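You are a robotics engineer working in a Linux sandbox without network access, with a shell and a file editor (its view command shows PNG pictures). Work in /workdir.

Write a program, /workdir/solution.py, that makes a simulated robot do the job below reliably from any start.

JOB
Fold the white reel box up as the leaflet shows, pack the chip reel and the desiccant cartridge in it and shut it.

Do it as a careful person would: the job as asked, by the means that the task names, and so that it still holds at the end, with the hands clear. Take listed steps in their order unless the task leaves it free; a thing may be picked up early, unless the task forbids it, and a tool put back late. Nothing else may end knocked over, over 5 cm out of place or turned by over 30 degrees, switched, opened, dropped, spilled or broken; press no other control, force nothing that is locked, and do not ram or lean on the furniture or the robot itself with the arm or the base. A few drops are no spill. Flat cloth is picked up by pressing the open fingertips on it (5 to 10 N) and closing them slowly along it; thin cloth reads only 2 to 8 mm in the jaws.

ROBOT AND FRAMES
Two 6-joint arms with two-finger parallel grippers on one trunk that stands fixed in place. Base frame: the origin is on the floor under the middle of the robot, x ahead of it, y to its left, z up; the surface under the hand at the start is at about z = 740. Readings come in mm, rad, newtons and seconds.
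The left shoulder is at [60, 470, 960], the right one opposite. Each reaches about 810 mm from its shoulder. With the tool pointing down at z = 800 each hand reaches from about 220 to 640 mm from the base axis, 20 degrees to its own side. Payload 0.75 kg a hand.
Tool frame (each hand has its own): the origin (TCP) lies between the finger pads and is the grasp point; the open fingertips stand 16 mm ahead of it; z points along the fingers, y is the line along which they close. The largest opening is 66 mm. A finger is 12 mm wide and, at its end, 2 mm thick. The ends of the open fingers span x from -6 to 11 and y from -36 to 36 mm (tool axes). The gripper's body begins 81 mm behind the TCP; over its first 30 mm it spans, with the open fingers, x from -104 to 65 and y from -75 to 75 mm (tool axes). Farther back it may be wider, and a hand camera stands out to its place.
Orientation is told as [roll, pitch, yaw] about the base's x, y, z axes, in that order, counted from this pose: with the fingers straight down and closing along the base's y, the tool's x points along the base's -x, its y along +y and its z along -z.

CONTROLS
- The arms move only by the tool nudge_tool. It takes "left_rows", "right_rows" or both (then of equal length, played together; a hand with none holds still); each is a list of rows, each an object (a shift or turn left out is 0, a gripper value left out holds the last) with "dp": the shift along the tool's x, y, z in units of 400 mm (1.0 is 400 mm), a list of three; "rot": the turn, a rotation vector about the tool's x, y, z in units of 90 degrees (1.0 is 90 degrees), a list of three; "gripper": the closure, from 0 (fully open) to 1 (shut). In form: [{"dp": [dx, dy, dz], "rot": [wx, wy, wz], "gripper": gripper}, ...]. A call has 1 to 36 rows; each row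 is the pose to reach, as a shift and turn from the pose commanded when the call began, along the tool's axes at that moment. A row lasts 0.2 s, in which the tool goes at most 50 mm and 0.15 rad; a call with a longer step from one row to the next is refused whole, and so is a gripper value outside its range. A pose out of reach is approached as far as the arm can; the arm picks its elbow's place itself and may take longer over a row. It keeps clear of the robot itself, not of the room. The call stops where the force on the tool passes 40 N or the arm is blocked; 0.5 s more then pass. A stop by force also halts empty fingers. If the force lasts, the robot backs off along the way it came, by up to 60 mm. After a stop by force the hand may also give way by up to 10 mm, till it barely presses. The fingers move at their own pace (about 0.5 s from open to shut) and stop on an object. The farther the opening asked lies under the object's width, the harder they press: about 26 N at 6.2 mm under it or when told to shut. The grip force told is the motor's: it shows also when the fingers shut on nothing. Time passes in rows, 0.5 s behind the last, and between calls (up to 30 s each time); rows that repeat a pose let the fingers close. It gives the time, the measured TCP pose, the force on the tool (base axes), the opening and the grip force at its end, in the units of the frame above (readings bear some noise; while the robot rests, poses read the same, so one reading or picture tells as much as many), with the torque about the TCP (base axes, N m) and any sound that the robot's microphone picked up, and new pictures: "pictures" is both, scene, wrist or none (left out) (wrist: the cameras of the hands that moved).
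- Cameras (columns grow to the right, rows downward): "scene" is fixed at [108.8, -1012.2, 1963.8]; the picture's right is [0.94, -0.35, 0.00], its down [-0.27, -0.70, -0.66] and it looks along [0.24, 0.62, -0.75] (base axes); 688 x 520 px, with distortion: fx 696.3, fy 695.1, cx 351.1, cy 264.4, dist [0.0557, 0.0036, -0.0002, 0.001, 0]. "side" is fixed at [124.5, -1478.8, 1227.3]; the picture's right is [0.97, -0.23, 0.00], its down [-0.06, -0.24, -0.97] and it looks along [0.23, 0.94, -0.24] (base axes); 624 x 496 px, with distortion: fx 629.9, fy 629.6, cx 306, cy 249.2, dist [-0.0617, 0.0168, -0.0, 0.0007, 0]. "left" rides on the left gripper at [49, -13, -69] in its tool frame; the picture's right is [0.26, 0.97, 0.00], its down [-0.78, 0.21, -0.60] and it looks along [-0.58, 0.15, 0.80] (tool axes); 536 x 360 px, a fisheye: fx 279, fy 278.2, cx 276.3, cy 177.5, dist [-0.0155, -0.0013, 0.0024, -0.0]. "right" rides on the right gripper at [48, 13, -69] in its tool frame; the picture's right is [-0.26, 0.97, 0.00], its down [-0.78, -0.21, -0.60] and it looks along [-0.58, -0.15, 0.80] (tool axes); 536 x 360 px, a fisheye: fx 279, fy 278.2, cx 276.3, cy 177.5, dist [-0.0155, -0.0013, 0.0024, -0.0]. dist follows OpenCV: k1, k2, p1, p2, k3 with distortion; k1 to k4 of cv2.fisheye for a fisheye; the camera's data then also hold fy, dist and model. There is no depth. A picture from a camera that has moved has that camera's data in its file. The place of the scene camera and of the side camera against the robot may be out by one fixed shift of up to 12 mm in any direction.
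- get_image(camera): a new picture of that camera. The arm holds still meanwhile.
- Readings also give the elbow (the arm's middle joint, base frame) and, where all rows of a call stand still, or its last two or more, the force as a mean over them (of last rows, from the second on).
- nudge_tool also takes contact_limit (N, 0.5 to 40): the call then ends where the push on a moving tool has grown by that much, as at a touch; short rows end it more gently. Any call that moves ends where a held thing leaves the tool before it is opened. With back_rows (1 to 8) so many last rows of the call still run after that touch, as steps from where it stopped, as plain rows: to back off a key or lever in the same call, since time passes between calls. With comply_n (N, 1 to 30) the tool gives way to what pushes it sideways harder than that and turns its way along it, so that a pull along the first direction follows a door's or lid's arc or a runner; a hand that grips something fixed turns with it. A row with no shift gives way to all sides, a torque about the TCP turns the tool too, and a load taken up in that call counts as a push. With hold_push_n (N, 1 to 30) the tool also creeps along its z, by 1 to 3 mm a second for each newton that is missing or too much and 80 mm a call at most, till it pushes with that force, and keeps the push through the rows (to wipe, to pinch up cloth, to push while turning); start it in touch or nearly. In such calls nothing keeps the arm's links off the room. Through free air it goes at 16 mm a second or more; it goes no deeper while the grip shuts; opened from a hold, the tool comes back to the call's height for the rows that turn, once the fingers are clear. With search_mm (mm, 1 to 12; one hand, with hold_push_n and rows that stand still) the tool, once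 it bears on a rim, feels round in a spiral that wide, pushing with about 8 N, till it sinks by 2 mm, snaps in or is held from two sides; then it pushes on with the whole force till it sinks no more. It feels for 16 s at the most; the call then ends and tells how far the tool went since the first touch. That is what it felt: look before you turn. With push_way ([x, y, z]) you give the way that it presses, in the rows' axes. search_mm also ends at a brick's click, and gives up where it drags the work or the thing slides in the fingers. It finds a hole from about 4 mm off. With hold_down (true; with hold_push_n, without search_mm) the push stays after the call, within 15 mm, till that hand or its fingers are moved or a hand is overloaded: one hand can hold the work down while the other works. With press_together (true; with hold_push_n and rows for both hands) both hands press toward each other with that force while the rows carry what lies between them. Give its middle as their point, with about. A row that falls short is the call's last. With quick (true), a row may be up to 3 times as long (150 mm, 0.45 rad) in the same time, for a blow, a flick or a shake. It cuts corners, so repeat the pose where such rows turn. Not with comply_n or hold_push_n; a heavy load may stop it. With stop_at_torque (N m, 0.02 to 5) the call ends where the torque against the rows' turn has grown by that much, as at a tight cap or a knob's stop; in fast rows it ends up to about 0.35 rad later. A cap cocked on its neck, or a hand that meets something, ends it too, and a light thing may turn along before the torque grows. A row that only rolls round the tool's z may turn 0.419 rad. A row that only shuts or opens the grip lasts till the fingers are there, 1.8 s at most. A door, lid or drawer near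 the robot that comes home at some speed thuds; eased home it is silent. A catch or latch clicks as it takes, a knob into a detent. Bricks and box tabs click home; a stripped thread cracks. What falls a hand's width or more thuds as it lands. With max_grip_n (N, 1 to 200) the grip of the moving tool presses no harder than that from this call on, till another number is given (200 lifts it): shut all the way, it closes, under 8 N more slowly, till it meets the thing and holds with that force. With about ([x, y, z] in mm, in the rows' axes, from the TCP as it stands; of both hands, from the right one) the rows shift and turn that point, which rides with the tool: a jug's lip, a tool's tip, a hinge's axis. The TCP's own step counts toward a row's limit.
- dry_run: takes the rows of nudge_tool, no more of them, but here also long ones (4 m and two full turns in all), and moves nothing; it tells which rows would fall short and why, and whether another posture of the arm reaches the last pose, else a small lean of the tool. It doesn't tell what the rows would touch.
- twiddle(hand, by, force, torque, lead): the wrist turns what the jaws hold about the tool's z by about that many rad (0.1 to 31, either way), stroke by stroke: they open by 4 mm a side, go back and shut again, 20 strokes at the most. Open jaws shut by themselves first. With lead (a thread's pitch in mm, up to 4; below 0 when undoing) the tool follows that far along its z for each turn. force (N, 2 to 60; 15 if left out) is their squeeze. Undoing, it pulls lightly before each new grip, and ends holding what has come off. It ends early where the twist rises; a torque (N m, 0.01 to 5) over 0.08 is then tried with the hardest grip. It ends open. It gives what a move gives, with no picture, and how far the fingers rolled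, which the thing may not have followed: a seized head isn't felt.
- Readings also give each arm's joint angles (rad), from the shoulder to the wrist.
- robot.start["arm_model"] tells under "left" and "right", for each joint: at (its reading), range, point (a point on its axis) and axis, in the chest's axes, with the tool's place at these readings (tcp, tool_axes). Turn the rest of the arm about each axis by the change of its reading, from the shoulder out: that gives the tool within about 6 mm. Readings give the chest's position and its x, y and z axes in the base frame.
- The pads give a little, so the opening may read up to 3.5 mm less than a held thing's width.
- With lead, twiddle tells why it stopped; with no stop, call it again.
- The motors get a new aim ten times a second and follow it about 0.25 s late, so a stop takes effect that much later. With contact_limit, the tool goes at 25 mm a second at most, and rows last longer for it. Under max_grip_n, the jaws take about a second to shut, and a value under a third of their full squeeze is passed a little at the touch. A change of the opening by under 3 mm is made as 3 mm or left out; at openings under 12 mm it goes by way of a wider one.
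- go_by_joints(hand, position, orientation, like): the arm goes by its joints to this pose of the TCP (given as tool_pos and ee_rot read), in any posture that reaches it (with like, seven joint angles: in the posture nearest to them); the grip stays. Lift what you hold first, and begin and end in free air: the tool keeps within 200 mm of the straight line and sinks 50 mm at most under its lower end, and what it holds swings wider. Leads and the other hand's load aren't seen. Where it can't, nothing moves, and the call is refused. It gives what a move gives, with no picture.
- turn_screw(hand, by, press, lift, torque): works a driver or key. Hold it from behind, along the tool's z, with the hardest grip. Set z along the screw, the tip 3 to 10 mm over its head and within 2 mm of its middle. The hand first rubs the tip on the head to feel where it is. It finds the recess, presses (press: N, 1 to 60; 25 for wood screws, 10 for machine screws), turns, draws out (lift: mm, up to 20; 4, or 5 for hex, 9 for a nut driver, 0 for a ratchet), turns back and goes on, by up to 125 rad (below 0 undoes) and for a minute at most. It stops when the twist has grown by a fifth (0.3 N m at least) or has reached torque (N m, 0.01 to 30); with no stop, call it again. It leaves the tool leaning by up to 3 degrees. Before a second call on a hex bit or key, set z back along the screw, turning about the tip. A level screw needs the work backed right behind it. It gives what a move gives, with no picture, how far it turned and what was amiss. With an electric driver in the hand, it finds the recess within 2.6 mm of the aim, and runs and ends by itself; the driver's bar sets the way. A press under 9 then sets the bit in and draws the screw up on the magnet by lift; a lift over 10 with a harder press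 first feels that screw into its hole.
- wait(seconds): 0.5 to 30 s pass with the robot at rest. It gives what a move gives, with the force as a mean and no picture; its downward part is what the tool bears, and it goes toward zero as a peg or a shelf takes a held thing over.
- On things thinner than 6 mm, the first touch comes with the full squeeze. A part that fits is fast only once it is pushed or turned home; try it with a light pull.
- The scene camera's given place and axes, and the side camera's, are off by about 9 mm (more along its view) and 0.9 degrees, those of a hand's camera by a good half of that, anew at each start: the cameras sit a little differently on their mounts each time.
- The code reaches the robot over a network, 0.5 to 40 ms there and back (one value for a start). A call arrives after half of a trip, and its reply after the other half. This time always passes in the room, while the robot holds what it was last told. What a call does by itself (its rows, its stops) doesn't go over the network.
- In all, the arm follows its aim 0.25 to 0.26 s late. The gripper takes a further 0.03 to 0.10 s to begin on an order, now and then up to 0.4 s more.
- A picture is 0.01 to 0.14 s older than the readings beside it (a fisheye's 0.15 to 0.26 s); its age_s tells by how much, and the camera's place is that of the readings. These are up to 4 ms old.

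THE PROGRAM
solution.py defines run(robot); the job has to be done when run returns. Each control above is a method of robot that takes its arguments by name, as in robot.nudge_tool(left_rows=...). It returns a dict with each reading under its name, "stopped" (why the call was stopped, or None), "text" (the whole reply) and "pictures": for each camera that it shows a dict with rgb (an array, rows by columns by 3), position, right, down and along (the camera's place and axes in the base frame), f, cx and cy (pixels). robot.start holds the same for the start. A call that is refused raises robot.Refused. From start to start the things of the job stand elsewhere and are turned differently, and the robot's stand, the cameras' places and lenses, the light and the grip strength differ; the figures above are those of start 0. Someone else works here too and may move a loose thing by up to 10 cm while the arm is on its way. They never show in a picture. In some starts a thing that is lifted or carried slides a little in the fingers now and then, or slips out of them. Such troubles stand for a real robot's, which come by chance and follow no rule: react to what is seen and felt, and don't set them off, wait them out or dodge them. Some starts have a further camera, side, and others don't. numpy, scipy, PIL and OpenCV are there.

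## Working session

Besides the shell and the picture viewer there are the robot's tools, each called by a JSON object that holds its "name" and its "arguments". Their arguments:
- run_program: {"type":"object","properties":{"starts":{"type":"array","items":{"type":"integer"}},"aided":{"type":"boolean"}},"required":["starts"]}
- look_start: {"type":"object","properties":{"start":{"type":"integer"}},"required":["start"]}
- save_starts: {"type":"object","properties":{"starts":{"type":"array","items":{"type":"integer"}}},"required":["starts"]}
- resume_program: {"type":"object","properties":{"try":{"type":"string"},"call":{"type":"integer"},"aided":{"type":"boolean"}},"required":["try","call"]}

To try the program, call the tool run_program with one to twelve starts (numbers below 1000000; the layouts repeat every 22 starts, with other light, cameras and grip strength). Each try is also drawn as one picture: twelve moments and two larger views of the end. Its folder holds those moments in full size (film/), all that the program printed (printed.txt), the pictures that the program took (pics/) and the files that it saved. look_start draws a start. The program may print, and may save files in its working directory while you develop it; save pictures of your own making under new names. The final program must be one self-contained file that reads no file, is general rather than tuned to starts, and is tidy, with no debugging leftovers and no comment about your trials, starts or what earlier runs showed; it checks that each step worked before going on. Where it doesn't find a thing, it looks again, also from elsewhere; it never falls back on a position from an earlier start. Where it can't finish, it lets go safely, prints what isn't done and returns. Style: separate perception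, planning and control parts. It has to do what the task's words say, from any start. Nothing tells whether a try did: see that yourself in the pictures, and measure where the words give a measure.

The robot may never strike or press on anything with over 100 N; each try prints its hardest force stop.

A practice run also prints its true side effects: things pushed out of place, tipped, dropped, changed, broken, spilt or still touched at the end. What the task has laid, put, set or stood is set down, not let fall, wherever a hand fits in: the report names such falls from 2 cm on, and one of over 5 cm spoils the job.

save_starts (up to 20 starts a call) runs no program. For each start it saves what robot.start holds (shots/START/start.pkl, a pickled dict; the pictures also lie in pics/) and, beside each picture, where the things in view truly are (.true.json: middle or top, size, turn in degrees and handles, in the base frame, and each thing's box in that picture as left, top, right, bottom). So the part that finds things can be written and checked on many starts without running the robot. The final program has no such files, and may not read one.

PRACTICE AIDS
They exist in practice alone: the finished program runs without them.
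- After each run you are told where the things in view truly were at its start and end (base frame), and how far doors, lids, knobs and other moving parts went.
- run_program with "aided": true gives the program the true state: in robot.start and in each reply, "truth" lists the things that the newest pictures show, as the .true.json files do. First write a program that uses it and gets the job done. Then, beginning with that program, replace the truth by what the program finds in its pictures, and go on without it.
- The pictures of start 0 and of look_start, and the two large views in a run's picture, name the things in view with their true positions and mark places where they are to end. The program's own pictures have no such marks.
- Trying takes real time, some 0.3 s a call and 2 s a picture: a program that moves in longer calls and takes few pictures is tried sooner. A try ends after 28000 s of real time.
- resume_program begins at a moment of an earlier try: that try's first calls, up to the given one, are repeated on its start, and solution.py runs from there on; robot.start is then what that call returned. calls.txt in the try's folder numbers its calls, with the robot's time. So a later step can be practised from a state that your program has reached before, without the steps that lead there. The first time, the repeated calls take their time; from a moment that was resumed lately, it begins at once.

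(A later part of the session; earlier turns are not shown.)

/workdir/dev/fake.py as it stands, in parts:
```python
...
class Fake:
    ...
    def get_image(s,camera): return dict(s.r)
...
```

```bash
cd /workdir && cat src/e_plan3.py
```

```text
# ======================================================================================================
# Planning: the steps, and the ways to do each
# ======================================================================================================

FINGER_CHOICES, SWINGS = (1, -1), (0, -12, 12, -24, 24)
WALLS, EARS = ('side+', 'side-', 'front'), ('back ear+', 'back ear-', 'front ear+', 'front ear-')
EYE, GAZE = vec(49, 0, -69), unit(vec(-.35, 0, .94))

# Pushes on the blank's right half, square to an edge or into a notch, so that the fingertip cannot slide off:
# panel, u, v, heading.
PUSHES = [('inner', 60, -224, 90), ('front ear+', 118, -169.5, 90), ('front ear+', 112, -171, 112),
          ('front ear+', 108, -173, 135), ('front ear+', 105, -177, 158), ('inner', 104, -184, 180),
          ('front ear+', 156, -122, 180), ('side+', 158, -50, 180), ('side+', 158, 40, 180),
          ('back ear+', 156, 122, 180), ('wing+', 145.5, 240, 180), ('wing+', 145.5, 325, 180),
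          ('wing+', 115, 364, 249), ('wing+', 103, 375, 223), ('flap', 96, 387, 197), ('flap', 55, 418.5, 270)]
PUSHES += [(panel.replace('+', '-'), -u, v, 180 - heading) for panel, u, v, heading in PUSHES]
SHOVES = [Shove(*push, length) for push, length in product(PUSHES, (6, 12, 20, 30, 45, 65, 90, 120))]

# Sites (x, y, degrees) around which both arms reach the tray, the lid, or a box that is nearly shut
TRAY_HOME, LID_HOME, SHUT_HOME = (410, -10, -12), (405, -130, -4), (400, -10, 0)


@dataclass
class Way:
    """One way to do a step: its path for a box, how much it is liked, where (u, v) the other hand may pin the box,
    and where the hand needs the table under it."""
    path: partial
    liking: float = 0.
    pins: list = ()
    feet: list = ()

    def outline(self, box):
        """A few poses that stand for the whole path."""
        return stacked([aim for stage in self.path(box) for aim in stage[::-3][::-1]])

    def __getitem__(self, key):
        return self.path.keywords[key]


@dataclass
class Step:
    """The ways to do a step and the panels that they touch. The other hand either takes one of the helpers' ways,
    or pins the box with some force (u, v, z) and opening. Sweep gives the blocks that the card moves through.
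    A single fingertip may pin only up to some lean, lest it catch in the card; and where the box would spin about it,
    only on the first spot, in line with the push."""
    ways: list
    touches: tuple
    home: tuple = TRAY_HOME
    pin_force: tuple = (0, 0, -15)
    pin_gap: float = OPEN
    helpers: list = ()
    sweep: partial = None
    hands: tuple = HANDS
    lone_lean: float = 50
    spins: bool = False


def sign_of(name):
    return -1 if name.endswith('-') else 1


def roll_step(name):
    """Give a side a first bend, by lifting the flat blank at the opposite edge."""
    s = sign_of(name)
    ways = [Way(partial(roll_path, name=sided('side', -s), along=along, finger=finger, swing=swing), -abs(swing) / 100,
                [(s * 137, np.clip(along + shift, -80, 80)) for shift in (0, -40, 40)], [(-s * 166, along)])
            for along, finger, swing in product((-80, -40, 0, 40, 80), FINGER_CHOICES, SWINGS)]
    return Step(ways, (sided('side', -s),), pin_force=(-3.5 * s, 0, -15),
                sweep=partial(tipped_blocks, pinned=name, degrees=36), lone_lean=40, spins=True)


def tilt_step(name):
    """Give a panel a first bend, by tipping the box about its crease."""
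    s, kind = sign_of(name), name.rstrip('+-')
    walls, alongs, pins, top, shares, gap, home = {
        'side': ([sided('side', -s)], (-70, 0, 70), [(s * 137, v) for v in (0, -60, 60)], 45, [1], OPEN, TRAY_HOME),
        'front': (['side+', 'side-'], (20, 60), [(u, -142) for u in (0, -50, 50)], 42, [1, 0], 20, TRAY_HOME),
        'wing': ([sided('side', -s)], (-20, 60), [(s * 128, v) for v in (270, 240, 310)], 45, [1], 30, LID_HOME),
        'flap': (['front'], (-50, 0, 50), [(u, 402) for u in (0, -50, 50)], 45, [.5], 30, LID_HOME)}[kind]
    ways = [Way(partial(tilt_path, name=wall, along=along, finger=finger, swing=swing, pinned=name, top=top, share=share),
                (share - 1) / 2 - abs(swing) / 200, pins)
            for wall, along, finger, swing, share in product(walls, alongs, FINGER_CHOICES, (0, -15, 15, -30, 30), shares)]
    return Step(ways, tuple(walls), home, (0, 0, -8), gap, sweep=partial(tipped_blocks, pinned=name, degrees=top),
                lone_lean=40 if kind == 'side' else 0)


def fold_step(name, final):
    s, kind = sign_of(name), name.rstrip('+-')
    places = {'side': [(v, [(-s * u, np.clip(v, -65, 65)) for u in (20, 60)]) for v in (-85, -40, 0, 40, 85)],
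              'wing': [(v, [(-s * u, max(v - back, 200)) for back in (0, 50) for u in (0, 50)]) for v in (230, 280, 330)],
              'flap': [(u, [(u, v) for v in (280, 250, 225)]) for u in (-55, 0, 55)]}[kind]
    ways = [Way(partial(fold_path, name=name, along=along, finger=finger, swing=swing, final=final, lean=lean),
                -abs(swing) / 100 + (lean - 14) / 40, pins)
            for (along, pins), finger, swing, lean in product(places, FINGER_CHOICES, SWINGS, (8, 14))]
    return Step(ways, (name,), TRAY_HOME if kind == 'side' else LID_HOME, (*3 * vec(*PANELS[name][2]), -14),
                sweep=partial(swung_blocks, hinges=(name,), shapes=np.linspace([45], [final], 6)))


def ear_step(name, final):
    ways = [Way(partial(ear_path, name=name, heading=heading, lean=lean, finger=finger, final=final), -lean / 50,
                [(0, -PANELS[name][2][1] * v) for v in (20, 55)])
            for (heading, lean), finger in product([(0, 0), *product(range(0, 360, 45), (10, 20))], FINGER_CHOICES)]
    return Step(ways, (PANELS[name][0],), pin_force=(0, 0, -10))


def front_step(path, brace):
    ways = [Way(partial(path, finger=finger, swing=swing), -abs(swing) / 100,
                [(u, v) for v in (40, 10) for u in (0, -40, 40)])
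            for finger, swing in product(FINGER_CHOICES, SWINGS)]
    return Step(ways, ('front', 'front ear+', 'front ear-'), pin_force=(0, brace, -15))


def seat_step():
    return Step([Way(partial(seat_path, finger=finger, lean=lean), -abs(lean) / 30)
                 for finger, lean in product(FINGER_CHOICES, (0, -6, 6))], WALLS)


def lid_sweep(*shapes):
    return partial(swung_blocks, hinges=('back', 'lid'), shapes=shapes)


def raise_step(flat):
    ways = [Way(partial(raise_path, along=along, finger=finger, swing=swing, flat=flat),
                -abs(swing) / 150, [(along, v) for v in (-40, -65)])
            for along, finger, swing in product((-40, 0, 40), FINGER_CHOICES, SWINGS)]
    return Step(ways, ('back',), LID_HOME, (0, 0, -9), sweep=lid_sweep((25, 5), (55, 10), (90, 0), (90, 26)))


def lay_step(name, hand):
    if name == 'reel':
        ways = [Way(partial(lay_reel_path, heading=heading, finger=finger))
                for heading, finger in product((45, 135), FINGER_CHOICES)]
    else:
        ways = [Way(partial(lay_cartridge_path, heading=heading, finger=finger, lean=lean), -abs(lean) / 100)
                for heading, finger, lean in product(range(0, 180, 30), FINGER_CHOICES, (0, -15, 15))]
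    return Step(ways, WALLS, SHUT_HOME, hands=(hand,))


def slide_reel_step(place, goal):
    ways = [Way(partial(slide_reel_path, heading=heading, lean=lean, place=place, goal=goal), -lean / 100)
            for heading, lean in product(range(0, 360, 30), (6, 16))]
    return Step(ways, (), SHUT_HOME)


def shut_step():
    ways = [Way(partial(flap_path, lean=lean), -abs(lean - 21) / 40) for lean in (15, 21, 28)]
    helpers = [Way(partial(shut_path, finger=finger, swing=swing), -abs(swing) / 100)
               for finger, swing in product(FINGER_CHOICES, SWINGS)]
    return Step(ways, tuple(HINGES), SHUT_HOME, helpers=helpers, sweep=lid_sweep((60, 10), (90, 20), (90, 50)))


def carry_step(walls, site):
    ways = [Way(partial(carry_path, name=wall, along=along, finger=finger, swing=swing, site=site),
                -abs(swing) / 200 - abs(along) / 400)
            for wall, along, finger, swing in product(walls, (-60, 0, 60), FINGER_CHOICES, (0, -20, 20, -40, 40))]
    return Step(ways, walls)


# ======================================================================================================
# Planning: which hand does a step and how, what the other hand does, and where the box has to stand
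# ======================================================================================================

@dataclass
class Plan:
    """The helper gives the other hand's path for a box."""
    ease: float = -np.inf
    hand: str = None
    way: Way = None
    helper: partial = None


PARTS = {'reel': ('reel', 'holder'), 'cartridge': ('cartridge',), 'leaflet': ('leaflet',)}


def thing_blocks(name, site):
    """The room that a thing takes up."""
    R = about_z(site[2])
    holder = [((0, 0, TABLE), R, (62, 35, 42))]
    parts = {'reel': [((0, 0, REEL_HEIGHT + 20), R, (90, 10, 70)), *holder], 'holder': holder,
             'cartridge': [((0, 0, TABLE), R, CARTRIDGE * vec(1, 1, 2))],
             'leaflet': [((0, 0, 872), R @ turn(EY, -54), (166, 212, 5)), ((60, 0, TABLE), R, (140, 225, 20))]}
    return [Block(placed(vec(*centre)[None], site)[0], axes, vec(*half)) for centre, axes, half in parts[name]]


def home_site(box, home):
    """A home, mirrored for a box that has its lid to the right."""
    x, y, yaw = home[0], home[1] * np.sign(np.cos(box.yaw)), np.radians(home[2] if np.cos(box.yaw) > 0 else 180 - home[2])
    return vec(x, y, box.yaw + wrap(yaw - box.yaw))


def moved(sites, moves):
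    """Where each of some moves, told in the box's frame, takes it from each of some sites."""
    return placed(moves, sites) + sites[..., None, :] * EZ


def apart(sites, site):
    return np.linalg.norm((sites - site) * vec(1.6, 1, 250), axis=-1)


def edge_points(box):
    table = EDGE_TABLE[::4]
    return box.place(np.c_[table[:, :2], np.zeros(len(table))], table[:, 4].astype(int))


def rest_aim(hand):
    side = np.sign(SHOULDER[hand][1])
    return Aim(vec(390, side * 370, 1060), attitude(-side * 75, 24))


def survey_aims(hand):
    side = np.sign(SHOULDER[hand][1])
    return [Aim(vec(x, side * y, 1075), attitude(side * heading, 0))
            for x, y, heading in ((410, 340, 60), (340, 190, -15), (390, 170, -95))]


class Attitudes:
    """Attitudes of a hand, by heading (away from its shoulder), lean and roll, and how much each is liked."""

    def __init__(self, headings, leans):
        angles = grid(headings, leans, (0, 270, 90))
        self.R = np.array([attitude(*row) for row in angles])
        self.liking = -abs(angles[:, 0]) / 500 - abs(angles[:, 1] - 15) / 200 - angles[:, 2] % 180 / 250


REACHING, SLIDING = Attitudes((-75, 75, 25), (6, 46, 10)), Attitudes((-180, 150, 30), (6, 16, 10))


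class Stances:
    """Attitudes for one hand at some points of the table; those at the first points are liked more."""

    def __init__(self, hand, points, attitudes=REACHING):
        outward = np.arctan2(*(points - SHOULDER[hand]).T[1::-1])
        self.R = (about_z(outward)[:, None] @ attitudes.R).reshape(-1, 3, 3)
        self.index = np.repeat(np.arange(len(points)), len(attitudes.R))
        self.points, self.liking = points[self.index], np.tile(attitudes.liking, len(points)) - .07 * self.index

    def presses(self, gap, shifts):
        """For each attitude, the poses that press at some shifts from its point."""
        tips, gaps = pressing_tip(self.R, gap)
        p = (self.points - np.einsum('nij,nj->ni', self.R, tips))[:, None] + shifts
        return p, np.broadcast_to(self.R[:, None], (*p.shape, 3)), np.broadcast_to(gaps[:, None], p.shape[:2])


class Pins:
    """The ways in which a hand can press on one of some spots (u, v) of the box, and their ease."""

    def __init__(self, room, step, spots, stances, supported):
        self.room, self.step, self.spots, self.stances = room, step, spots, stances
        self.poses = stances.presses(step.pin_gap, np.outer((35, 0), EZ))
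        lone = (-stances.R[:, 2, 2] > np.cos(np.radians(step.lone_lean))) & ((stances.index == 0) | (not step.spins))
        steady = lone | (pressing_tip(stances.R, 0)[0][:, 1] == 0)
        self.eases = np.where(supported & steady, 1.5 * room.ease_of(*self.poses), -np.inf)

    def beside(self, arm):
        """The ease and the path of the best of them beside the other arm."""
        chosen = np.argsort(-self.eases / 1.5 - self.stances.liking)[:60]
        eases = np.minimum(self.eases[chosen],
                           1.5 * self.room.beside(arm).ease_of(*(part[chosen, 1:] for part in self.poses)))
        best = np.argmax(eases / 1.5 + self.stances.liking[chosen])
        spot, R = self.spots[self.stances.index[chosen[best]]], self.stances.R[chosen[best]]
        return eases[best], partial(pin_path, spot=spot, R=R, force=self.step.pin_force, gap=self.step.pin_gap)


class Planner:
    """Knows the things on the table (name: site) and its near edge, and chooses among the ways to do a step."""
    LEAST, FAIR, GOOD = -.15, .2, .5

    def __init__(self, estimate):
        self.estimate, self.things, self.edge, self.setbacks = estimate, {}, vec(300, 0), 0

    def whims(self, count):
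        """Changes to some likings, so that a skill that was broken off is tried in another way."""
        return np.random.default_rng(self.setbacks).uniform(-1, 1, count) * min(.1 * self.setbacks, .3)

    def blocks(self, but=()):
        return [block for name, site in self.things.items() if name not in but for block in thing_blocks(name, site)]

    def room(self, hand, box, touches=(), but=()):
        return Room(self.estimate.kinematics(hand), self.blocks(but),
                    sum((raised_blocks(shape, touches) for shape in self.estimate.shapes(box)), []))

    def support(self, points):
        """How far points lie within the table's edge."""
        return points[..., 0] - self.edge[0] - self.edge[1] * points[..., 1]

    def space(self, points):
        """How far sets of points keep from the robot's stand and the things."""
        return np.min([block.distance(points).min(-1) for block in (PLATFORM, COLUMN, *self.blocks())], 0)

    def plan(self, box, step):
        return self._plan(box, step, self._outlines(box, step.ways))

    @staticmethod
    def _outlines(box, ways):
        p, R, gap = map(np.array, zip(*(way.outline(box) for way in ways)))
        return box.local(p), box.R.T @ R, gap

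    def _plan(self, box, step, outlines, least=-.3):
        swept = step.sweep(box) if step.sweep else []
        limit = min((self.space(np.vstack([block.points() for block in swept])) - 3) / 15, 1) if swept else 1
        if limit < least:
            return Plan()
        p, R, gap = outlines[0] @ box.R.T + box.origin, box.R @ outlines[1], outlines[2]
        rooms = {hand: self.room(hand, box, step.touches) for hand in step.hands}
        rated = [(ease, hand, i) for hand in step.hands
                 for i, ease in enumerate(np.minimum(rooms[hand].ease_of(p, R, gap), limit))
                 if ease > least and all(self.support(box.at(*foot)) > 0 for foot in step.ways[i].feet)]
        pins = cache(partial(self._pins, box, step, swept))
        best, merit, tried, likings = Plan(), -np.inf, 0, [way.liking for way in step.ways] + self.whims(len(step.ways))
        for ease, hand, i in sorted(rated, key=lambda r: -r[0] - likings[r[2]]):
            way, helper = step.ways[i], None
            if ease + likings[i] <= merit or tried == 25:
                break
            if way.pins and pins(other(hand), *way.pins).eases.max() < least:
                continue
            if way.pins or step.helpers:
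                arm, tried = rooms[hand].swept(p[i], R[i], gap[i]), tried + 1
                helper_ease, helper = pins(other(hand), *way.pins).beside(arm) if way.pins else \
                    self._helper(other(hand), box, step, arm)
                ease = min(ease, helper_ease)
            if ease + likings[i] > merit and ease > least:
                best, merit = Plan(ease, hand, way, helper), ease + likings[i]
        return best

    def _helper(self, hand, box, step, arm):
        room = self.room(hand, box, step.touches).beside(arm)
        eases = room.ease_of(*map(np.array, zip(*(way.outline(box) for way in step.helpers))))
        best = np.argmax(eases + [way.liking for way in step.helpers])
        return eases[best], step.helpers[best].path

    def _pins(self, box, step, swept, hand, *spots):
        room, stances = self.room(hand, box), Stances(hand, np.array([box.at(*spot, CARD) for spot in spots]))
        room.blocks += swept
        stances.liking += self.whims(len(stances.R))
        return Pins(room, step, spots, stances, self.support(stances.points) > 0)

    def free_sites(self, box, home):
        """Sites where the box has room, the nearest to a home first."""
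        home = home_site(box, home)
        sites = home + grid((-72, 108, 18), (-225, 225, 25), (-.5, .875, .125)) * vec(1, 1, np.sign(np.cos(box.yaw)))
        sites, rim = sites[np.argsort(apart(sites, home) + .4 * apart(sites, box.site))], edge_points(box.placed(0, 0, 0))
        return (site for site in sites[(self.support(sites) > 75) & (apart(sites, box.site) > 12)]
                if self.space(placed(rim, site)) > 18)

    def route(self, box, site):
        """The ends of one or two straight slides that take the box to a site, or none."""
        rim, least = edge_points(box.placed(0, 0, 0)), min(self.space(edge_points(box)) - 1, 12)
        detours = grid((-30, 30, 30), (-70, 70, 70), (-.2, .2, .2))
        for ends in ([site], *([(box.site + site) / 2 + detour, site] for detour in detours[np.argsort(apart(detours, 0))])):
            if self.space(placed(rim, np.linspace([box.site, *ends[:-1]], ends, 8))).min() > least:
                return ends
        return []

    def route_for(self, box, step):
        """The route to a site where the step is easier than here, if there is one."""
        outlines = self._outlines(box, step.ways)
        best, ease = [], max(self._plan(box, step, outlines).ease + .1, -.1)
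        for tried, site in enumerate(islice(self.free_sites(box, step.home), 600)):
            if ease > self.GOOD - tried / 1000:
                break
            plan = self._plan(box.placed(*site), step, outlines, ease)
            route = plan.way and self.route(box, site)
            if route:
                best, ease = route, plan.ease
        return best

    def _sliding(self, box, shove):
        """The most comfortable way to slide a fingertip along the track of a shove without digging in."""
        track, plans = placed(shove.track, box.site), []
        for hand in HANDS:
            room, stances = self.room(hand, box), Stances(hand, track[1:2], SLIDING)
            p, R, gap = stances.presses(0, track - track[1])
            digging = Posture(hand, room.kinematics.joints(p, R)[0]).digging(track, unit(np.gradient(track, axis=0))).max(1)
            eases = np.minimum(room.ease_of(p, R, gap), (.62 - digging) * 2) + SLIDING.liking / 4 + self.whims(len(p))
            plans.append(Plan(eases.max(), hand, Way(partial(shove.path, R=stances.R[eases.argmax()]))))
        return max(plans, key=lambda plan: plan.ease)

    def _within_reach(self, tracks, reach):
        """A quick guess whether a fingertip can slide along each of some tracks."""
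        far = np.min([np.linalg.norm((tracks - SHOULDER[hand])[..., :2], axis=-1).max(-1) for hand in HANDS], 0)
        return (far < reach) & (self.support(tracks).min(-1) > 7) & (self.space(tracks) > 55)

    def shove(self, box, site):
        """Search for the fewest shoves that bring the blank to a site. Gives the plan of the first one and where it ends,
        or nothing if the blank is as near as it can get."""
        shoves = [shove for shove in SHOVES if box.at(*shove.place)[2] < TABLE + 2.5]
        moves, ends = np.array([shove.sites[-1] for shove in shoves]), np.vstack([shove.track[::3] for shove in shoves])
        rim, least = edge_points(box.placed(0, 0, 0))[::3], min(self.space(edge_points(box)) - 1, 15)
        plan = cache(lambda i: self._sliding(box, shoves[i]))
        sites, firsts, best, lowest = box.site[None], None, None, apart(box.site, site)
        for count in range(1, 9):
            reached = moved(sites, moves)
            before, made = np.nonzero(self._within_reach(placed(ends, sites).reshape(len(sites), -1, 2, 3),
                                                         720 if count == 1 else 640))
            costs = apart(reached[before, made], site) + 8 * count
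            order = np.argsort(costs)
            cells = (reached[before, made][order] / vec(8, 12, .03)).round()
            kept = order[np.sort(np.unique(cells, axis=0, return_index=True)[1])][:400]
            passed = np.linspace(sites[before[kept]], reached[before[kept], made[kept]], 3)[1:]
            kept = kept[self.space(placed(rim, passed)).min(0) > least]
            if count == 1:
                kept = kept[[plan(i).ease > -.1 for i in made[kept]]]
            if not len(kept) or lowest < 8 * count:
                break
            sites, firsts = reached[before[kept], made[kept]], made[kept] if count == 1 else firsts[before[kept]]
            if costs[kept[0]] < lowest:
                best, lowest = (plan(firsts[0]), moved(box.site, moves)[firsts[0]]), costs[kept[0]]
        return best

    def take(self, box, name):
        """The best way to take a thing; its path is made from the thing's site."""
        ways = [Way(partial(take_reel_path, slant=slant, finger=finger), -abs(slant) / 100)
                for slant, finger in product((0, -15, 15, -30, 30), FINGER_CHOICES)] if name == 'reel' else \
            [Way(partial(take_cartridge_path, finger=finger, lean=lean), -abs(lean) / 100)
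             for finger, lean in product(FINGER_CHOICES, (0, -15, 15))]
        outlines = [np.array(part) for part in zip(*(way.outline(self.things[name]) for way in ways))]
        plans = [Plan(ease, hand, way) for hand in HANDS
                 for way, ease in zip(ways, self.room(hand, box, but=PARTS[name]).ease_of(*outlines))]
        return max(plans, key=lambda plan: plan.ease + plan.way.liking)

    def parking(self, box, is_bare):
        """A site for the cartridge out of the blank's way, unless it is there already."""
        needed = np.vstack([edge_points(box.placed(*between)) for turned in (-.15, .25)
                            for between in np.linspace(box.site, home_site(box, TRAY_HOME) + turned * EZ, 4)])
        now = self.things['cartridge']
        sites = np.vstack([now, grid((300, 620, 20), (-660, 660, 20), (0, 0, 1))])
        room = np.linalg.norm(sites[:, None, :2] - needed[:, :2], axis=2).min(1)
        around = placed(np.array([(x, y, TABLE) for x, y in ring(55) + ring(20, count=4)]), sites)
        clear = np.min([block.distance(around).min(1) for block in self.blocks(PARTS['cartridge'])], 0) > 70
        near = np.linalg.norm((sites - SHOULDER[self.take(box, 'cartridge').hand])[:, :2], axis=1) < 540
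        merit = np.where(is_bare(around).all(1) & clear & near,
                         np.minimum(room, 150) - np.linalg.norm((sites - now)[:, :2], axis=1) / 20, 0)
        return sites[np.argmax(merit)] if room[0] < 60 and merit.max() > room[0] + 15 else None

    def set_down(self, box, site, hand):
        paths = [put_cartridge_path(vec(*site[:2], TABLE), about_z(site[2]), finger, 0) for finger in FINGER_CHOICES]
        return max(paths, key=lambda path: self.room(hand, box).ease(sum(path, [])))

    def order_of_sides(self, box):
        """The far side first, unless the near one is much easier to begin with."""
        far, near = WALLS[:2] if np.cos(box.yaw) > 0 else WALLS[1::-1]

        def best_ease(step):
            route = [] if self.plan(box, step).ease > self.FAIR else self.route_for(box, step)
            return self.plan(box.placed(*route[-1]) if route else box, step).ease

        ease = best_ease(roll_step(far))
        return (far, near) if ease > .1 or ease > best_ease(roll_step(near)) - .1 else (near, far)

    def _gazes(self, box, hand, point, distance):
        """Aims at which a hand's camera sees a point clear of the fingers, their lines of sight, and their ease."""
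        tip, R = EYE + distance * GAZE, Stances(hand, point[None]).R
        ease = self.room(hand, box).ease_of((point - R @ tip)[:, None], R[:, None], OPEN)
        return [Aim(point, axes, tip) for axes in R], R @ GAZE, ease

    def viewpoints(self, box, name):
        """For each hand, the better one first, the aim from which it sees best how far a panel is folded."""
        point, motion = box.at(*np.mean(PANELS[name][3], 0), 0, name), box.frames[name][0][:, 2] * (name != 'base')
        options = []
        for hand in HANDS:
            aims, sight, ease = self._gazes(box, hand, point, 250)
            sideways = np.linalg.norm(np.cross(sight, motion), axis=1)
            merit = 2 * np.minimum(ease, .5) + np.minimum(sideways, .8) - .3 * sight[:, 2] + REACHING.liking / 10
            options.append((merit.max(), hand, aims[merit.argmax()]))
        return [(hand, aim) for merit, hand, aim in sorted(options, key=lambda option: -option[0]) if merit > .8]

    def close_looks(self, box, hand):
        """Aims from which a hand sees the blank in postures that differ much."""
        options = []
        for u, v in product((-90, 90), (-110, 110, 260)):
            aims, _, ease = self._gazes(box, hand, box.at(u, v), 200)
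            options += [aim for aim, easy in zip(aims, ease > .6) if easy]
        joints = self.estimate.kinematics(hand).joints(*stacked(options)[:2])[0] * vec(2, 2, 2, 1, 2, .5)
        chosen = [np.argmin(np.linalg.norm(joints - joints.mean(0), axis=1))]
        for _ in range(3):
            chosen.append(np.argmax(np.linalg.norm(joints[:, None] - joints[chosen], axis=2).min(1)))
        return [options[i] for i in sorted(chosen, key=lambda i: joints[i, 5])]
```

View /workdir/runs/138_start107/film.png

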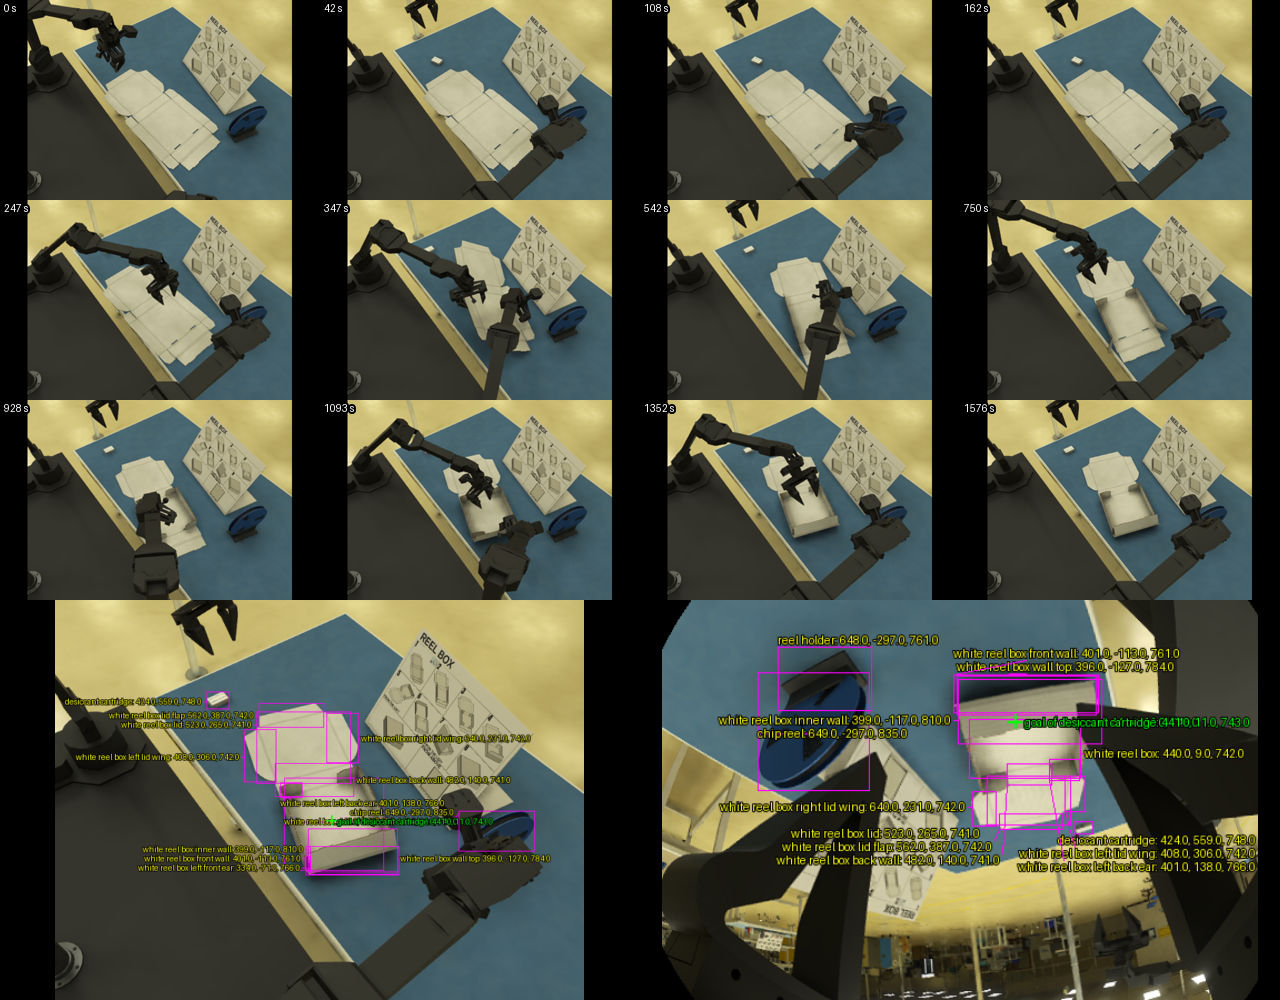

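```bash
cd /workdir && ls runs/138_start107 && head -3 runs/138_start107/calls.txt | cut -c1-250; grep -n -i "stop" runs/138_start107/calls.txt | cut -c1-200 | head; grep -n "def ear_path" -A32 src/e_plan2.py; grep -n "def tuck_path" -B32 -A45 src/e_plan2.py
```

```text
calls.txt
film
film.png
pics
printed.txt
solution.py
1 0.9 s go_by_joints
2 1.9 s wait
3 1.9 s get_image
117:def ear_path(box, name, heading, lean, finger, final):
118-    """Take an ear loosely between the fingers and twist it in. Twisting ahead of it, and sliding toward its crease,
119-    holds the side out, so that the ear's lower edge stays off the card."""
120-    side, (_, v), (_, out), outline = PANELS[name]
121-    along, u = box.R @ attitude(heading, lean)[:, 2], np.sign(outline[0][0]) * (SIDE_U + 46)
122-
123-    def forked(degrees, lead, wall=86., gap=5 + lean / 4.5, pace=9):
124-        radius = np.interp(degrees, (45, 100, 135), (38, 29, 36))
125-        normal = box.folded({side: wall, name: degrees + lead}).frames[name][0][:, 2]
126-        point = box.folded({side: wall, name: degrees}).at(u, v + out * radius, CARD / 2, name)
127-        return Aim(point, hand_axes(along, finger * normal), vec(TIP_X, 0, 2), gap, pace=pace)
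128-
129-    rest = min(box.angles[name], 80)
130-    astride = forked(rest, 0, box.angles[side], 30, 20)
131-    arc = [forked(a, np.interp(a, (35, 80), (22, 6))) for a in np.linspace(rest + 3, final, 10)]
132-    back = [forked(a, 0, 89, pace=14) for a in np.linspace(final, 80, 4)[1:]]
133-    return [[astride.shifted(40 * EZ)], [astride, forked(rest, 0).but(hold=2), *arc[:6]], arc[6:],
134-            [*back, back[-1].but(gap=30, hold=1), back[-1].shifted(40 * EZ, gap=30, pace=20)]]
135-
136-
137-def front_shape(box, wall, bend):
138-    """The front with its wall at an angle and its two upper creases bent by so much on average."""
139-    inner = np.interp(bend, (0, 15, 55, 90), (0, 12, 42, 88))
140-    return box.folded({'front': wall, 'top': 2 * bend - inner, 'inner': inner})
141-
142-
143-def curl_path(box, finger, swing, lean=12.):
144-    """Put a pad under the raised edge of the front, and raise it till the wall stands and its top bends."""
145-    out, edge = box.way(0, -1), box.at(0, -FRONT_EDGE, 0, 'inner')
146-    R, tip = Crease.of(box, 'front', 0).hand(finger, lean, swing)
147-    first = Aim(edge - min(edge[2] - TABLE - 3, 10) * EZ, R, tip, pace=5)
148-    beside = first.shifted(10 * out)
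149-
132-    back = [forked(a, 0, 89, pace=14) for a in np.linspace(final, 80, 4)[1:]]
133-    return [[astride.shifted(40 * EZ)], [astride, forked(rest, 0).but(hold=2), *arc[:6]], arc[6:],
134-            [*back, back[-1].but(gap=30, hold=1), back[-1].shifted(40 * EZ, gap=30, pace=20)]]
135-
136-
137-def front_shape(box, wall, bend):
138-    """The front with its wall at an angle and its two upper creases bent by so much on average."""
139-    inner = np.interp(bend, (0, 15, 55, 90), (0, 12, 42, 88))
140-    return box.folded({'front': wall, 'top': 2 * bend - inner, 'inner': inner})
141-
142-
143-def curl_path(box, finger, swing, lean=12.):
144-    """Put a pad under the raised edge of the front, and raise it till the wall stands and its top bends."""
145-    out, edge = box.way(0, -1), box.at(0, -FRONT_EDGE, 0, 'inner')
146-    R, tip = Crease.of(box, 'front', 0).hand(finger, lean, swing)
147-    first = Aim(edge - min(edge[2] - TABLE - 3, 10) * EZ, R, tip, pace=5)
148-    beside = first.shifted(10 * out)
149-
150-    def raised(wall, bend, under, force):
151-        return Aim(front_shape(box, wall, bend).at(0, -FRONT_EDGE, 1, 'inner') - under * EZ,
152-                   R, tip, force=-force * out, pace=6)
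153-
154-    def curled(wall, bend, force):
155-        shape = front_shape(box, wall, bend)
156-        return Aim(shape.at(0, -207, 0, 'inner'), R, tip, force=force * shape.frames['inner'][0][:, 2], pace=7)
157-
158-    curl = [first.but(force=-3 * out), raised(20, 4, 10, 3), raised(33, 7, 11, 3), raised(46, 8, 12, 2.5),
159-            curled(66, 9, 2), curled(88, 10, 2.4), curled(91, 25, 4), curled(91, 38, 5)]
160-    back = [aim.but(force=NO_FORCE, pace=15) for aim in curl[-2:2:-1]]
161-    return [[beside.shifted(35 * EZ, pace=30)], [beside.but(pace=15), *curl], [*back, back[-1].shifted(60 * EZ, pace=25)]]
162-
163-
164:def tuck_path(box, finger, swing, again):
165-    """Bring the inner wall over the ears: by pushing on it, or, if it has been bent over before, by standing
166-    the front wall up. Pinch the double wall low down, so that the tabs scrape over the floor, and bear down,
167-    which draws them into their slots."""
168-    inward, crease = box.way(0, 1), Crease.of(box, 'front', 0)
169-
170-    def hand(lean):
171-        return turn(box.way(1, 0), lean) @ turn(inward, swing) @ hand_axes(-EZ, finger * inward)
172-
173-    def pushed(wall, top, inner, radius, force, pace=6, lean=25, pinch=True):
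174-        shape = box.folded({'front': wall, 'top': top, 'inner': inner})
175-        point, normal = shape.at(0, -169.2 - radius, -1, 'inner'), shape.frames['inner'][0][:, 2]
176-        gap = (box.local(point)[1] + WALL_V + 4) / np.cos(np.radians(lean)) - force * (normal @ -inward) / 4 if pinch else 40
177-        return Aim(point, hand(lean), fingertip(finger, gap), gap, force * (normal[2] * EZ if pinch else normal), pace)
178-
179-    def propped(wall, force):
180-        return Aim(crease.at(43, wall, CARD / 2), hand(42), fingertip(-finger, 46), 46, force * crease.normal(wall), 6)
181-
182-    def astride(gap, height, press=0, hold=0):
183-        return Aim(box.at(0, -WALL_V - CARD / 2 + max(gap, 9.5) / 2, height),
184-                   hand(0), fingertip(), gap, -press * EZ, 6, hold)
185-
186-    bends = ((50, 28, 12, 24, 1), (72, 34, 12, 20, 2.5), (88, 45, 16, 14, 8, 4),
187-             (89, 68, 20, 12, 11, 1.2), (89, 92, 22, 13, 12, 1.2))
188-    over = [propped(40, 0), propped(55, 1), propped(72, 3), propped(88, 5)] if again else \
189-        [pushed(*bend, pinch=False) for bend in bends] + [pushed(88, 92, 30, 20, 10, 3)]
190-    regrip = [astride(22, 7, hold=2), astride(22, 14, hold=1), astride(0, 14, hold=4)]
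191-    down = [pushed(88, 90, 42, 27, 9), pushed(88, 90, 54, 30, 9, lean=20), pushed(88, 90, 62, 32, 9, lean=14)]
192-    down += [astride(18, 19, press=8, hold=1), astride(0, 16, press=8, hold=3)] if again else \
193-        [astride(36, 22, press=5), astride(36, 7, press=6, hold=2), astride(22, 7, press=4, hold=2), *regrip]
194-    beside = over[0].shifted(-35 * inward, force=NO_FORCE, pace=20)
195-    return [[beside.shifted(40 * EZ, pace=30)], [beside, *over], down, [astride(0, 7, press=15, hold=22)], regrip,
196-            [astride(30, 9, hold=3), astride(30, 90).but(pace=20)]]
197-
198-
199-def seat_path(box, finger, lean):
200-    """Press on the top of the double wall with both fingertips, to drive its tabs home."""
201-    R = turn(box.way(1, 0), lean) @ hand_axes(-EZ, finger * box.way(1, 0))
202-    top = Aim(box.at(0, -INNER_FACE - 3, WALL + CARD), R, fingertip(), pace=4)
203-    return [[top.shifted(40 * EZ, pace=30)], [top.shifted(6 * EZ, pace=15), top.but(force=-14 * EZ, hold=3)],
204-            [top, top.shifted(40 * EZ, pace=20)]]
205-
206-
207-def raise_path(box, along, finger, swing, flat):
208-    """Lift a flat lid by its flap, which leaves a gap under it;
209-    from there push it up with shut jaws till the back wall stands."""
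```

```bash
cd /workdir && awk '$2>600 && $2<1010 {printf "%s:%s%s ", $1, int($2), substr($4,1,2)}' runs/138_start107/calls.txt; echo; ls runs/138_start107/pics | grep png | tr '\n' ' ' | cut -c1-2500; cat dev/peek.py
```

```text
265:602nu 266:606nu 267:607wa 268:607ge 269:610nu 270:612nu 271:614nu 272:618nu 273:624nu 274:625wa 275:625ge 276:631nu 277:636nu 278:639nu 279:640wa 280:640ge 281:642nu 282:643nu 283:644wa 284:644ge 285:645nu 286:650nu 287:651go 288:651go 289:653nu 290:657nu 291:665wa 292:669nu 293:670nu 294:673nu 295:679nu 296:685nu 297:686wa 298:686ge 299:692nu 300:697nu 301:704nu 302:705wa 303:705ge 304:706nu 305:707nu 306:708wa 307:708ge 308:709nu 309:713nu 310:713go 311:714go 312:718nu 313:721nu 314:730wa 315:734nu 316:735nu 317:738nu 318:743nu 319:749nu 320:750wa 321:750ge 322:757nu 323:762nu 324:765nu 325:766wa 326:766ge 327:768nu 328:768nu 329:769wa 330:770ge 331:771nu 332:773nu 333:776nu 334:778nu 335:783nu 336:783go 337:786nu 338:787go 339:791nu 340:792wa 341:792ge 342:797nu 343:802nu 344:804wa 345:804ge 346:809nu 347:813nu 348:814wa 349:814ge 350:819nu 351:824nu 352:828nu 353:829wa 354:829ge 355:830nu 356:831nu 357:832wa 358:832ge 359:833nu 360:836nu 361:837go 362:838go 363:842nu 364:845nu 365:854wa 366:858nu 367:859nu 368:862nu 369:867nu 370:872nu 371:873wa 372:873ge 373:877nu 374:883nu 375:885nu 376:886wa 377:886ge 378:888nu 379:889nu 380:890wa 381:890ge 382:891nu 383:897nu 384:900nu 385:909wa 386:913nu 387:914nu 388:918nu 389:923nu 390:928nu 391:929wa 392:929ge 393:934nu 394:937nu 395:940nu 396:941wa 397:941ge 398:942nu 399:943nu 400:944wa 401:944ge 402:947nu 403:950nu 404:954nu 405:955nu 406:958nu 407:961nu 408:963nu 409:964wa 410:964ge 411:966nu 412:973nu 413:974wa 414:974ge 415:976nu 416:979nu 417:982nu 418:987nu 419:993nu 420:994wa 421:994ge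 422:1000nu 423:1005nu 424:1008nu 425:1009wa 426:1009ge 
000_left.png 000_right.png 000_scene.png 000_side.png 003_left.png 006_right.png 013_left.png 016_left.png 020_left.png 025_right.png 028_right.png 032_right.png 035_scene.png 039_left.png 043_left.png 046_left.png 050_left.png 055_right.png 059_right.png 063_right.png 067_right.png 074_left.png 080_left.png 084_left.png 087_left.png 092_right.png 095_right.png 099_right.png 102_scene.png 106_left.png 117_left.png 120_left.png 123_left.png 128_right.png 131_right.png 135_right.png 138_scene.png 141_right.png 154_left.png 159_right.png 171_left.png 176_left.png 188_left.png 194_left.png 198_left.png 211_left.png 216_right.png 220_right.png 237_right.png 243_right.png 247_right.png 257_left.png 262_left.png 267_left.png 280_left.png 286_left.png 290_left.png 304_left.png 309_right.png 316_left.png 322_left.png 326_left.png 341_left.png 346_left.png 350_left.png 366_left.png 371_right.png 375_right.png 387_right.png 391_left.png 395_right.png 400_right.png 404_right.png 419_right.png 425_right.png 429_right.png 441_right.png 446_left.png 450_left.png 459_right.png 463_left.png 471_left.png 476_right.png 480_right.png 490_right.png 494_left.png 499_right.png 503_right.png 513_right.png 517_right.png 529_right.png 533_right.png 539_right.png 543_right.png 557_right.png 561_right.png 565_left.png 571_right.png 575_right.png 587_right.png 591_left.png 596_right.png 600_left.png 605_right.png 609_right.png 621_right.png 626_left.png 630_right.png 634_left.png 639_right.png 644_left.png 649_right.png 654_right.png 666_right.png 670_left.png 674_right.png 678_left.png 684_right.png 688_right.png 700_right.png 704_left.png 708_right.png 712_left.png 
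def run(robot):
    r = robot.start
    print(r.get('text', '')[:900])
    for cam in ('right', 'left'):
        p = robot.get_image(camera=cam)
        for t in p.get('truth', []):
            if t['name'] in ('white reel box', 'chip reel', 'white reel box back wall', 'white reel box lid'):
                print(cam, t['name'], t['centre'], t.get('yaw'), t.get('tilt'), t.get('now'))
```

```bash
cd /workdir && cat > dev/peek.py <<'EOF'
def run(robot):
    r = robot.start
    print(r.get('text', '')[:1300])
    for cam in ('right', 'left', 'scene'):
        p = robot.get_image(camera=cam)
        print(cam, [(t['name'][15:], t.get('now', t['centre'])) for t in p.get('truth', []) if 'ear' in t['name'] or 'side' in t['name'] or 'front' in t['name']])
EOF
cp dev/peek.py solution.py
```

```text
(no output)
```

{"name": "resume_program", "arguments": {"try": "138_start107", "call": 332, "aided": true}}

```text
start 107: the program crashed; ended at 773 s after 1 calls; force stops 1, the hardest at 40 N; side effects: ship box is still touched; ship box right front ear is still touched; picture: runs/139_start107/film.png
truly, at the start (base frame, mm): white reel box middle [406.0, -68.0, 741.0], turned 6.0 degrees; chip reel middle [649.0, -297.0, 835.0], turned -12.0 degrees; white reel box inside top [406.0, -67.0, 743.0], turned 6.0 degrees; desiccant cartridge middle [415.0, 452.0, 748.0], turned -67.0 degrees; white reel box left lid wing middle [255.0, 190.0, 741.0], turned to 0.0 degrees (shut 90.0, open 0.0); white reel box left back ear middle [260.0, 54.0, 741.0], turned to 0.0 degrees (shut 90.0, open 0.0); white reel box lid middle [377.0, 199.0, 741.0], turned to 0.0 degrees (shut 90.0, open 0.0); white reel box back wall middle [392.0, 68.0, 741.0],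 turned to -0.0 degrees (shut 90.0, open 0.0); white reel box left side middle [275.0, -82.0, 741.0], turned to 0.0 degrees (shut 90.0, open 0.0); white reel box lid flap middle [364.0, 326.0, 741.0], turned to 0.0 degrees (shut 90.0, open 0.0); white reel box right lid wing middle [499.0, 216.0, 741.0], turned to 0.0 degrees (shut 90.0, open 0.0); white reel box right back ear middle [523.0, 82.0, 741.0], turned to 0.0 degrees (shut 90.0, open 0.0)
truly, at the end (base frame, mm): white reel box middle [417.0, -14.0, 741.0], turned -12.0 degrees; chip reel middle [649.0, -297.0, 835.0], turned -12.0 degrees; white reel box inside top [417.0, -12.0, 743.0], turned -12.0 degrees; desiccant cartridge middle [424.0, 559.0, 748.0], turned 180.0 degrees; white reel box right front ear middle [506.0, -172.0, 766.0], turned to -25.5 degrees (shut 90.0, open 0.0); white reel box back wall middle [446.0, 120.0, 741.0], turned to 0.0 degrees (shut 90.0, open 0.0); white reel box left back ear middle [363.0, 111.0, 768.0], turned to 85.7 degrees (shut 90.0, open 0.0); white reel box right back ear middle [518.0, 76.0, 769.0], turned to 87.7 degrees (shut 90.0, open 0.0); white reel box left side middle [312.0, 9.0, 767.0], turned to 87.9 degrees (shut 90.0, open 0.0); white reel box right side middle [523.0, -37.0, 767.0], turned to 85.3 degrees (shut 90.0, open 0.0); white reel box front wall middle [387.0, -148.0, 742.0], turned to 0.1 degrees (shut 90.0, open 0.0); white reel box wall top middle [381.0, -176.0, 742.0], turned to 0.0 degrees (shut 90.0, open 0.0); white reel box inner wall middle [375.0, -204.0, 742.0], turned to -0.0 degrees (shut 90.0, open 0.0); reel holder middle [648.0, -297.0, 761.0], turned -102.0 degrees; white reel box lid middle [475.0, 249.0, 742.0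], turned to -0.0 degrees (shut 90.0, open 0.0); white reel box left front ear middle [265.0, -114.0, 766.0], turned to -39.7 degrees (shut 90.0, open 0.0)
truly, parts that move: white reel box left lid wing turns from 90 (shut) to 0 (open) degrees: 0 at the start, 0 to 2.2 on the way, 1.3 at the end; white reel box left back ear turns from 90 (shut) to 0 (open) degrees: 0 at the start, -70.5 to 144.7 on the way, 85.7 at the end; white reel box lid turns from 90 (shut) to 0 (open) degrees: 0 at the start, -0.1 to 2.6 on the way, -0 at the end; white reel box back wall turns from 90 (shut) to 0 (open) degrees: -0 at the start, -0 to 9.7 on the way, 0 at the end; white reel box left side turns from 90 (shut) to 0 (open) degrees: 0 at the start, 0 to 158.4 on the way, 87.9 at the end; white reel box lid flap turns from 90 (shut) to 0 (open) degrees: 0 at the start, 0 to 0.2 on the way, 0.2 at the end; white reel box right lid wing turns from 90 (shut) to 0 (open) degrees: 0 at the start, 0 to 1.4 on the way, 1.3 at the end; white reel box right back ear turns from 90 (shut) to 0 (open) degrees: 0 at the start, -72.1 to 148.9 on the way, 87.7 at the end
clock: 773.4
left_tool_pos: [423.1, 36.8, 758.3]
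left_ee_rot: [0.005, 0.122, 2.705]
left_ft_force: [2.2, -2.9, 4.1]
left_moment: [0.06, 0.13, -0.05]
left_gripper_width: 65.7
left_gripper_force: 0.1
left_joint angles: [0.89, 0.925, 0.0, 1.117, -0.059, 0.988, -2.658]
left_elbow: [233.0, 256.0, 1093.2]
right_tool_pos: [507.6, -178.5, 787.3]
right_ee_rot: [0.038, -0.038, 1.733]
right_ft_force: [-1.0, -0.3, 1.6]
right_moment: [-0.14, 0.19, 0.03]
right_gripper_width: 4.8
right_gripper_force: 0.3
right_joint angles: [0.559, 0.855, 0.0, 1.145, 0.054, 1.162, -1.199]
right_elbow: [285.0, -329.2, 1111.9]
right joints allow a turn about the tool's z of: [4.189, -1.745]
chest position: [-0.1, -0.0, 959.8]
chest axes: [[1.0, 0.0, 0.0001], [0.0, 1.0, 0.0], [-0.0001, 0.0, 1.0]]
stops so far: 1, the hardest at 40 N
stopped in row 10 (left hand): the force on the tool passed its limit at 40 N (the readings are from after the stop); the commanded pose is now the measured one
Traceback (most recent call last):
  File "solution.py", line 6, in run
    print(cam, [(t['name'][15:], t.get('now', t['centre'])) for t in p.get('truth', []) if 'ear' in t['name'] or 'side' in t['name'] or 'front' in t['name']])
                                              ~^^^^^^^^^^
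KeyError: 'centre'
```

```bash
cd /workdir && sed -i "s/t.get('now', t\['centre'\])/t.get('now')/; s/or 'front' in t\['name'\]/or 'wall' in t['name']/; s/\[:1300\]/[-300:], r['left_ft_force'], r['right_ft_force'], r['right_tool_pos']/" dev/peek.py && cp dev/peek.py solution.py; awk '$2>1005 && $2<1200 {printf "%s:%s%s ", $1, int($2), substr($4,1,2)}' runs/138_start107/calls.txt
```

```text
423:1005nu 424:1008nu 425:1009wa 426:1009ge 427:1011nu 428:1012nu 429:1013wa 430:1013ge 431:1021nu 432:1022nu 433:1025nu 434:1026nu 435:1030nu 436:1035nu 437:1037nu 438:1038wa 439:1038ge 440:1040nu 441:1045nu 442:1046wa 443:1046ge 444:1051nu 445:1056nu 446:1062nu 447:1063wa 448:1063ge 449:1064nu 450:1065nu 451:1067wa 452:1067ge 453:1069nu 454:1071nu 455:1072nu 456:1078nu 457:1083nu 458:1089nu 459:1092nu 460:1093wa 461:1093ge 462:1095nu 463:1096nu 464:1097wa 465:1097ge 466:1098nu 467:1106nu 468:1107nu 469:1110nu 470:1112nu 471:1118nu 472:1119go 473:1122nu 474:1123go 475:1127nu 476:1128wa 477:1128ge 478:1133nu 479:1138nu 480:1139wa 481:1139ge 482:1143nu 483:1148nu 484:1151nu 485:1152wa 486:1152ge 487:1154nu 488:1155nu 489:1156wa 490:1156ge 491:1157nu 492:1165nu 493:1166nu 494:1167nu 495:1168nu 496:1169go 497:1170go 498:1172nu 499:1175nu 500:1180nu 501:1183nu 502:1188nu 503:1189wa 504:1189ge 505:1194nu 506:1199nu 
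```

{"name": "resume_program", "arguments": {"try": "138_start107", "call": 392, "aided": true}}

```text
start 107: the program ran to its end; ended at 929 s after 3 calls; force stops 1, the hardest at 40 N; side effects: none; picture: runs/140_start107/film.png
truly, at the start (base frame, mm): white reel box middle [406.0, -68.0, 741.0], turned 6.0 degrees; chip reel middle [649.0, -297.0, 835.0], turned -12.0 degrees; white reel box inside top [406.0, -67.0, 743.0], turned 6.0 degrees; desiccant cartridge middle [415.0, 452.0, 748.0], turned -67.0 degrees; white reel box left lid wing middle [255.0, 190.0, 741.0], turned to 0.0 degrees (shut 90.0, open 0.0); white reel box left back ear middle [260.0, 54.0, 741.0], turned to 0.0 degrees (shut 90.0, open 0.0); white reel box lid middle [377.0, 199.0, 741.0], turned to 0.0 degrees (shut 90.0, open 0.0); white reel box back wall middle [392.0, 68.0, 741.0], turned to -0.0 degrees (shut 90.0, open 0.0); white reel box left side middle [275.0, -82.0, 741.0], turned to 0.0 degrees (shut 90.0, open 0.0); white reel box lid flap middle [364.0, 326.0, 741.0], turned to 0.0 degrees (shut 90.0, open 0.0); white reel box right lid wing middle [499.0, 216.0, 741.0], turned to 0.0 degrees (shut 90.0, open 0.0); white reel box right back ear middle [523.0, 82.0, 741.0], turned to 0.0 degrees (shut 90.0, open 0.0)
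truly, at the end (base frame, mm): white reel box middle [417.0, -14.0, 742.0], turned -12.0 degrees; chip reel middle [649.0, -297.0, 835.0], turned -12.0 degrees; white reel box inside top [417.0, -12.0, 743.0], turned -12.0 degrees; desiccant cartridge middle [424.0, 559.0, 748.0], turned 180.0 degrees; white reel box left front ear middle [315.0, -105.0, 769.0], turned to 84.0 degrees (shut 90.0, open 0.0); white reel box left side middle [311.0, 10.0, 767.0], turned to 85.6 degrees (shut 90.0, open 0.0); white reel box front wall middle [387.0, -148.0, 742.0], turned to 0.0 degrees (shut 90.0, open 0.0); white reel box wall top middle [381.0, -176.0, 742.0], turned to 0.0 degrees (shut 90.0, open 0.0); white reel box inner wall middle [375.0, -204.0, 742.0], turned to -0.0 degrees (shut 90.0, open 0.0); white reel box right front ear middle [469.0, -138.0, 767.0], turned to 85.9 degrees (shut 90.0, open 0.0); white reel box right side middle [521.0, -37.0, 767.0], turned to 89.1 degrees (shut 90.0, open 0.0); white reel box left back ear middle [362.0, 111.0, 769.0], turned to 85.6 degrees (shut 90.0, open 0.0); white reel box right back ear middle [517.0, 76.0, 767.0], turned to 87.7 degrees (shut 90.0, open 0.0); white reel box back wall middle [446.0, 121.0, 742.0], turned to -0.0 degrees (shut 90.0, open 0.0); white reel box left lid wing middle [356.0, 279.0, 742.0], turned to 1.3 degrees (shut 90.0, open 0.0); white reel box lid flap middle [502.0, 374.0, 742.0], turned to 0.2 degrees (shut 90.0, open 0.0)
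truly, parts that move: white reel box left lid wing turns from 90 (shut) to 0 (open) degrees: 0 at the start, 0 to 1.3 on the way, 1.3 at the end; white reel box left back ear turns from 90 (shut) to 0 (open) degrees: 0 at the start, 0 to 85.7 on the way, 85.6 at the end; white reel box lid turns from 90 (shut) to 0 (open) degrees: 0 at the start, 0 to 0 on the way, 0 at the end; white reel box back wall turns from 90 (shut) to 0 (open) degrees: -0 at the start, -0 to -0 on the way, -0 at the end; white reel box left side turns from 90 (shut) to 0 (open) degrees: 0 at the start, 0 to 88.3 on the way, 85.6 at the end; white reel box lid flap turns from 90 (shut) to 0 (open) degrees: 0 at the start, 0 to 0.2 on the way, 0.2 at the end; white reel box right lid wing turns from 90 (shut) to 0 (open) degrees: 0 at the start, 0 to 1.3 on the way, 1.2 at the end; white reel box right back ear turns from 90 (shut) to 0 (open) degrees: 0 at the start, 0 to 87.7 on the way, 87.7 at the end
taken [5.0, -1.2, 0.1] [-0.2, -0.8, 2.0] [311.2, -118.0, 938.1]
right [('inside', None), ('left front ear', 84.0), ('left side', 85.6), ('front wall', 0.0), ('wall top', 0.0), ('inner wall', -0.0), ('right front ear', 85.9), ('right side', 89.1), ('left back ear', 85.6), ('right back ear', 87.7), ('back wall', -0.0)]
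left [('inside', None), ('left front ear', 84.0), ('left side', 85.6), ('front wall', 0.0), ('wall top', 0.0), ('inner wall', -0.0), ('right front ear', 85.9), ('right side', 89.1), ('left back ear', 85.6), ('right back ear', 87.7), ('back wall', -0.0)]
scene [('inside', None), ('left front ear', 84.0), ('left side', 85.6), ('front wall', 0.0), ('wall top', 0.0), ('inner wall', -0.0), ('right front ear', 85.9), ('right side', 89.1), ('left back ear', 85.6), ('right back ear', 87.7), ('back wall', -0.0)]
```

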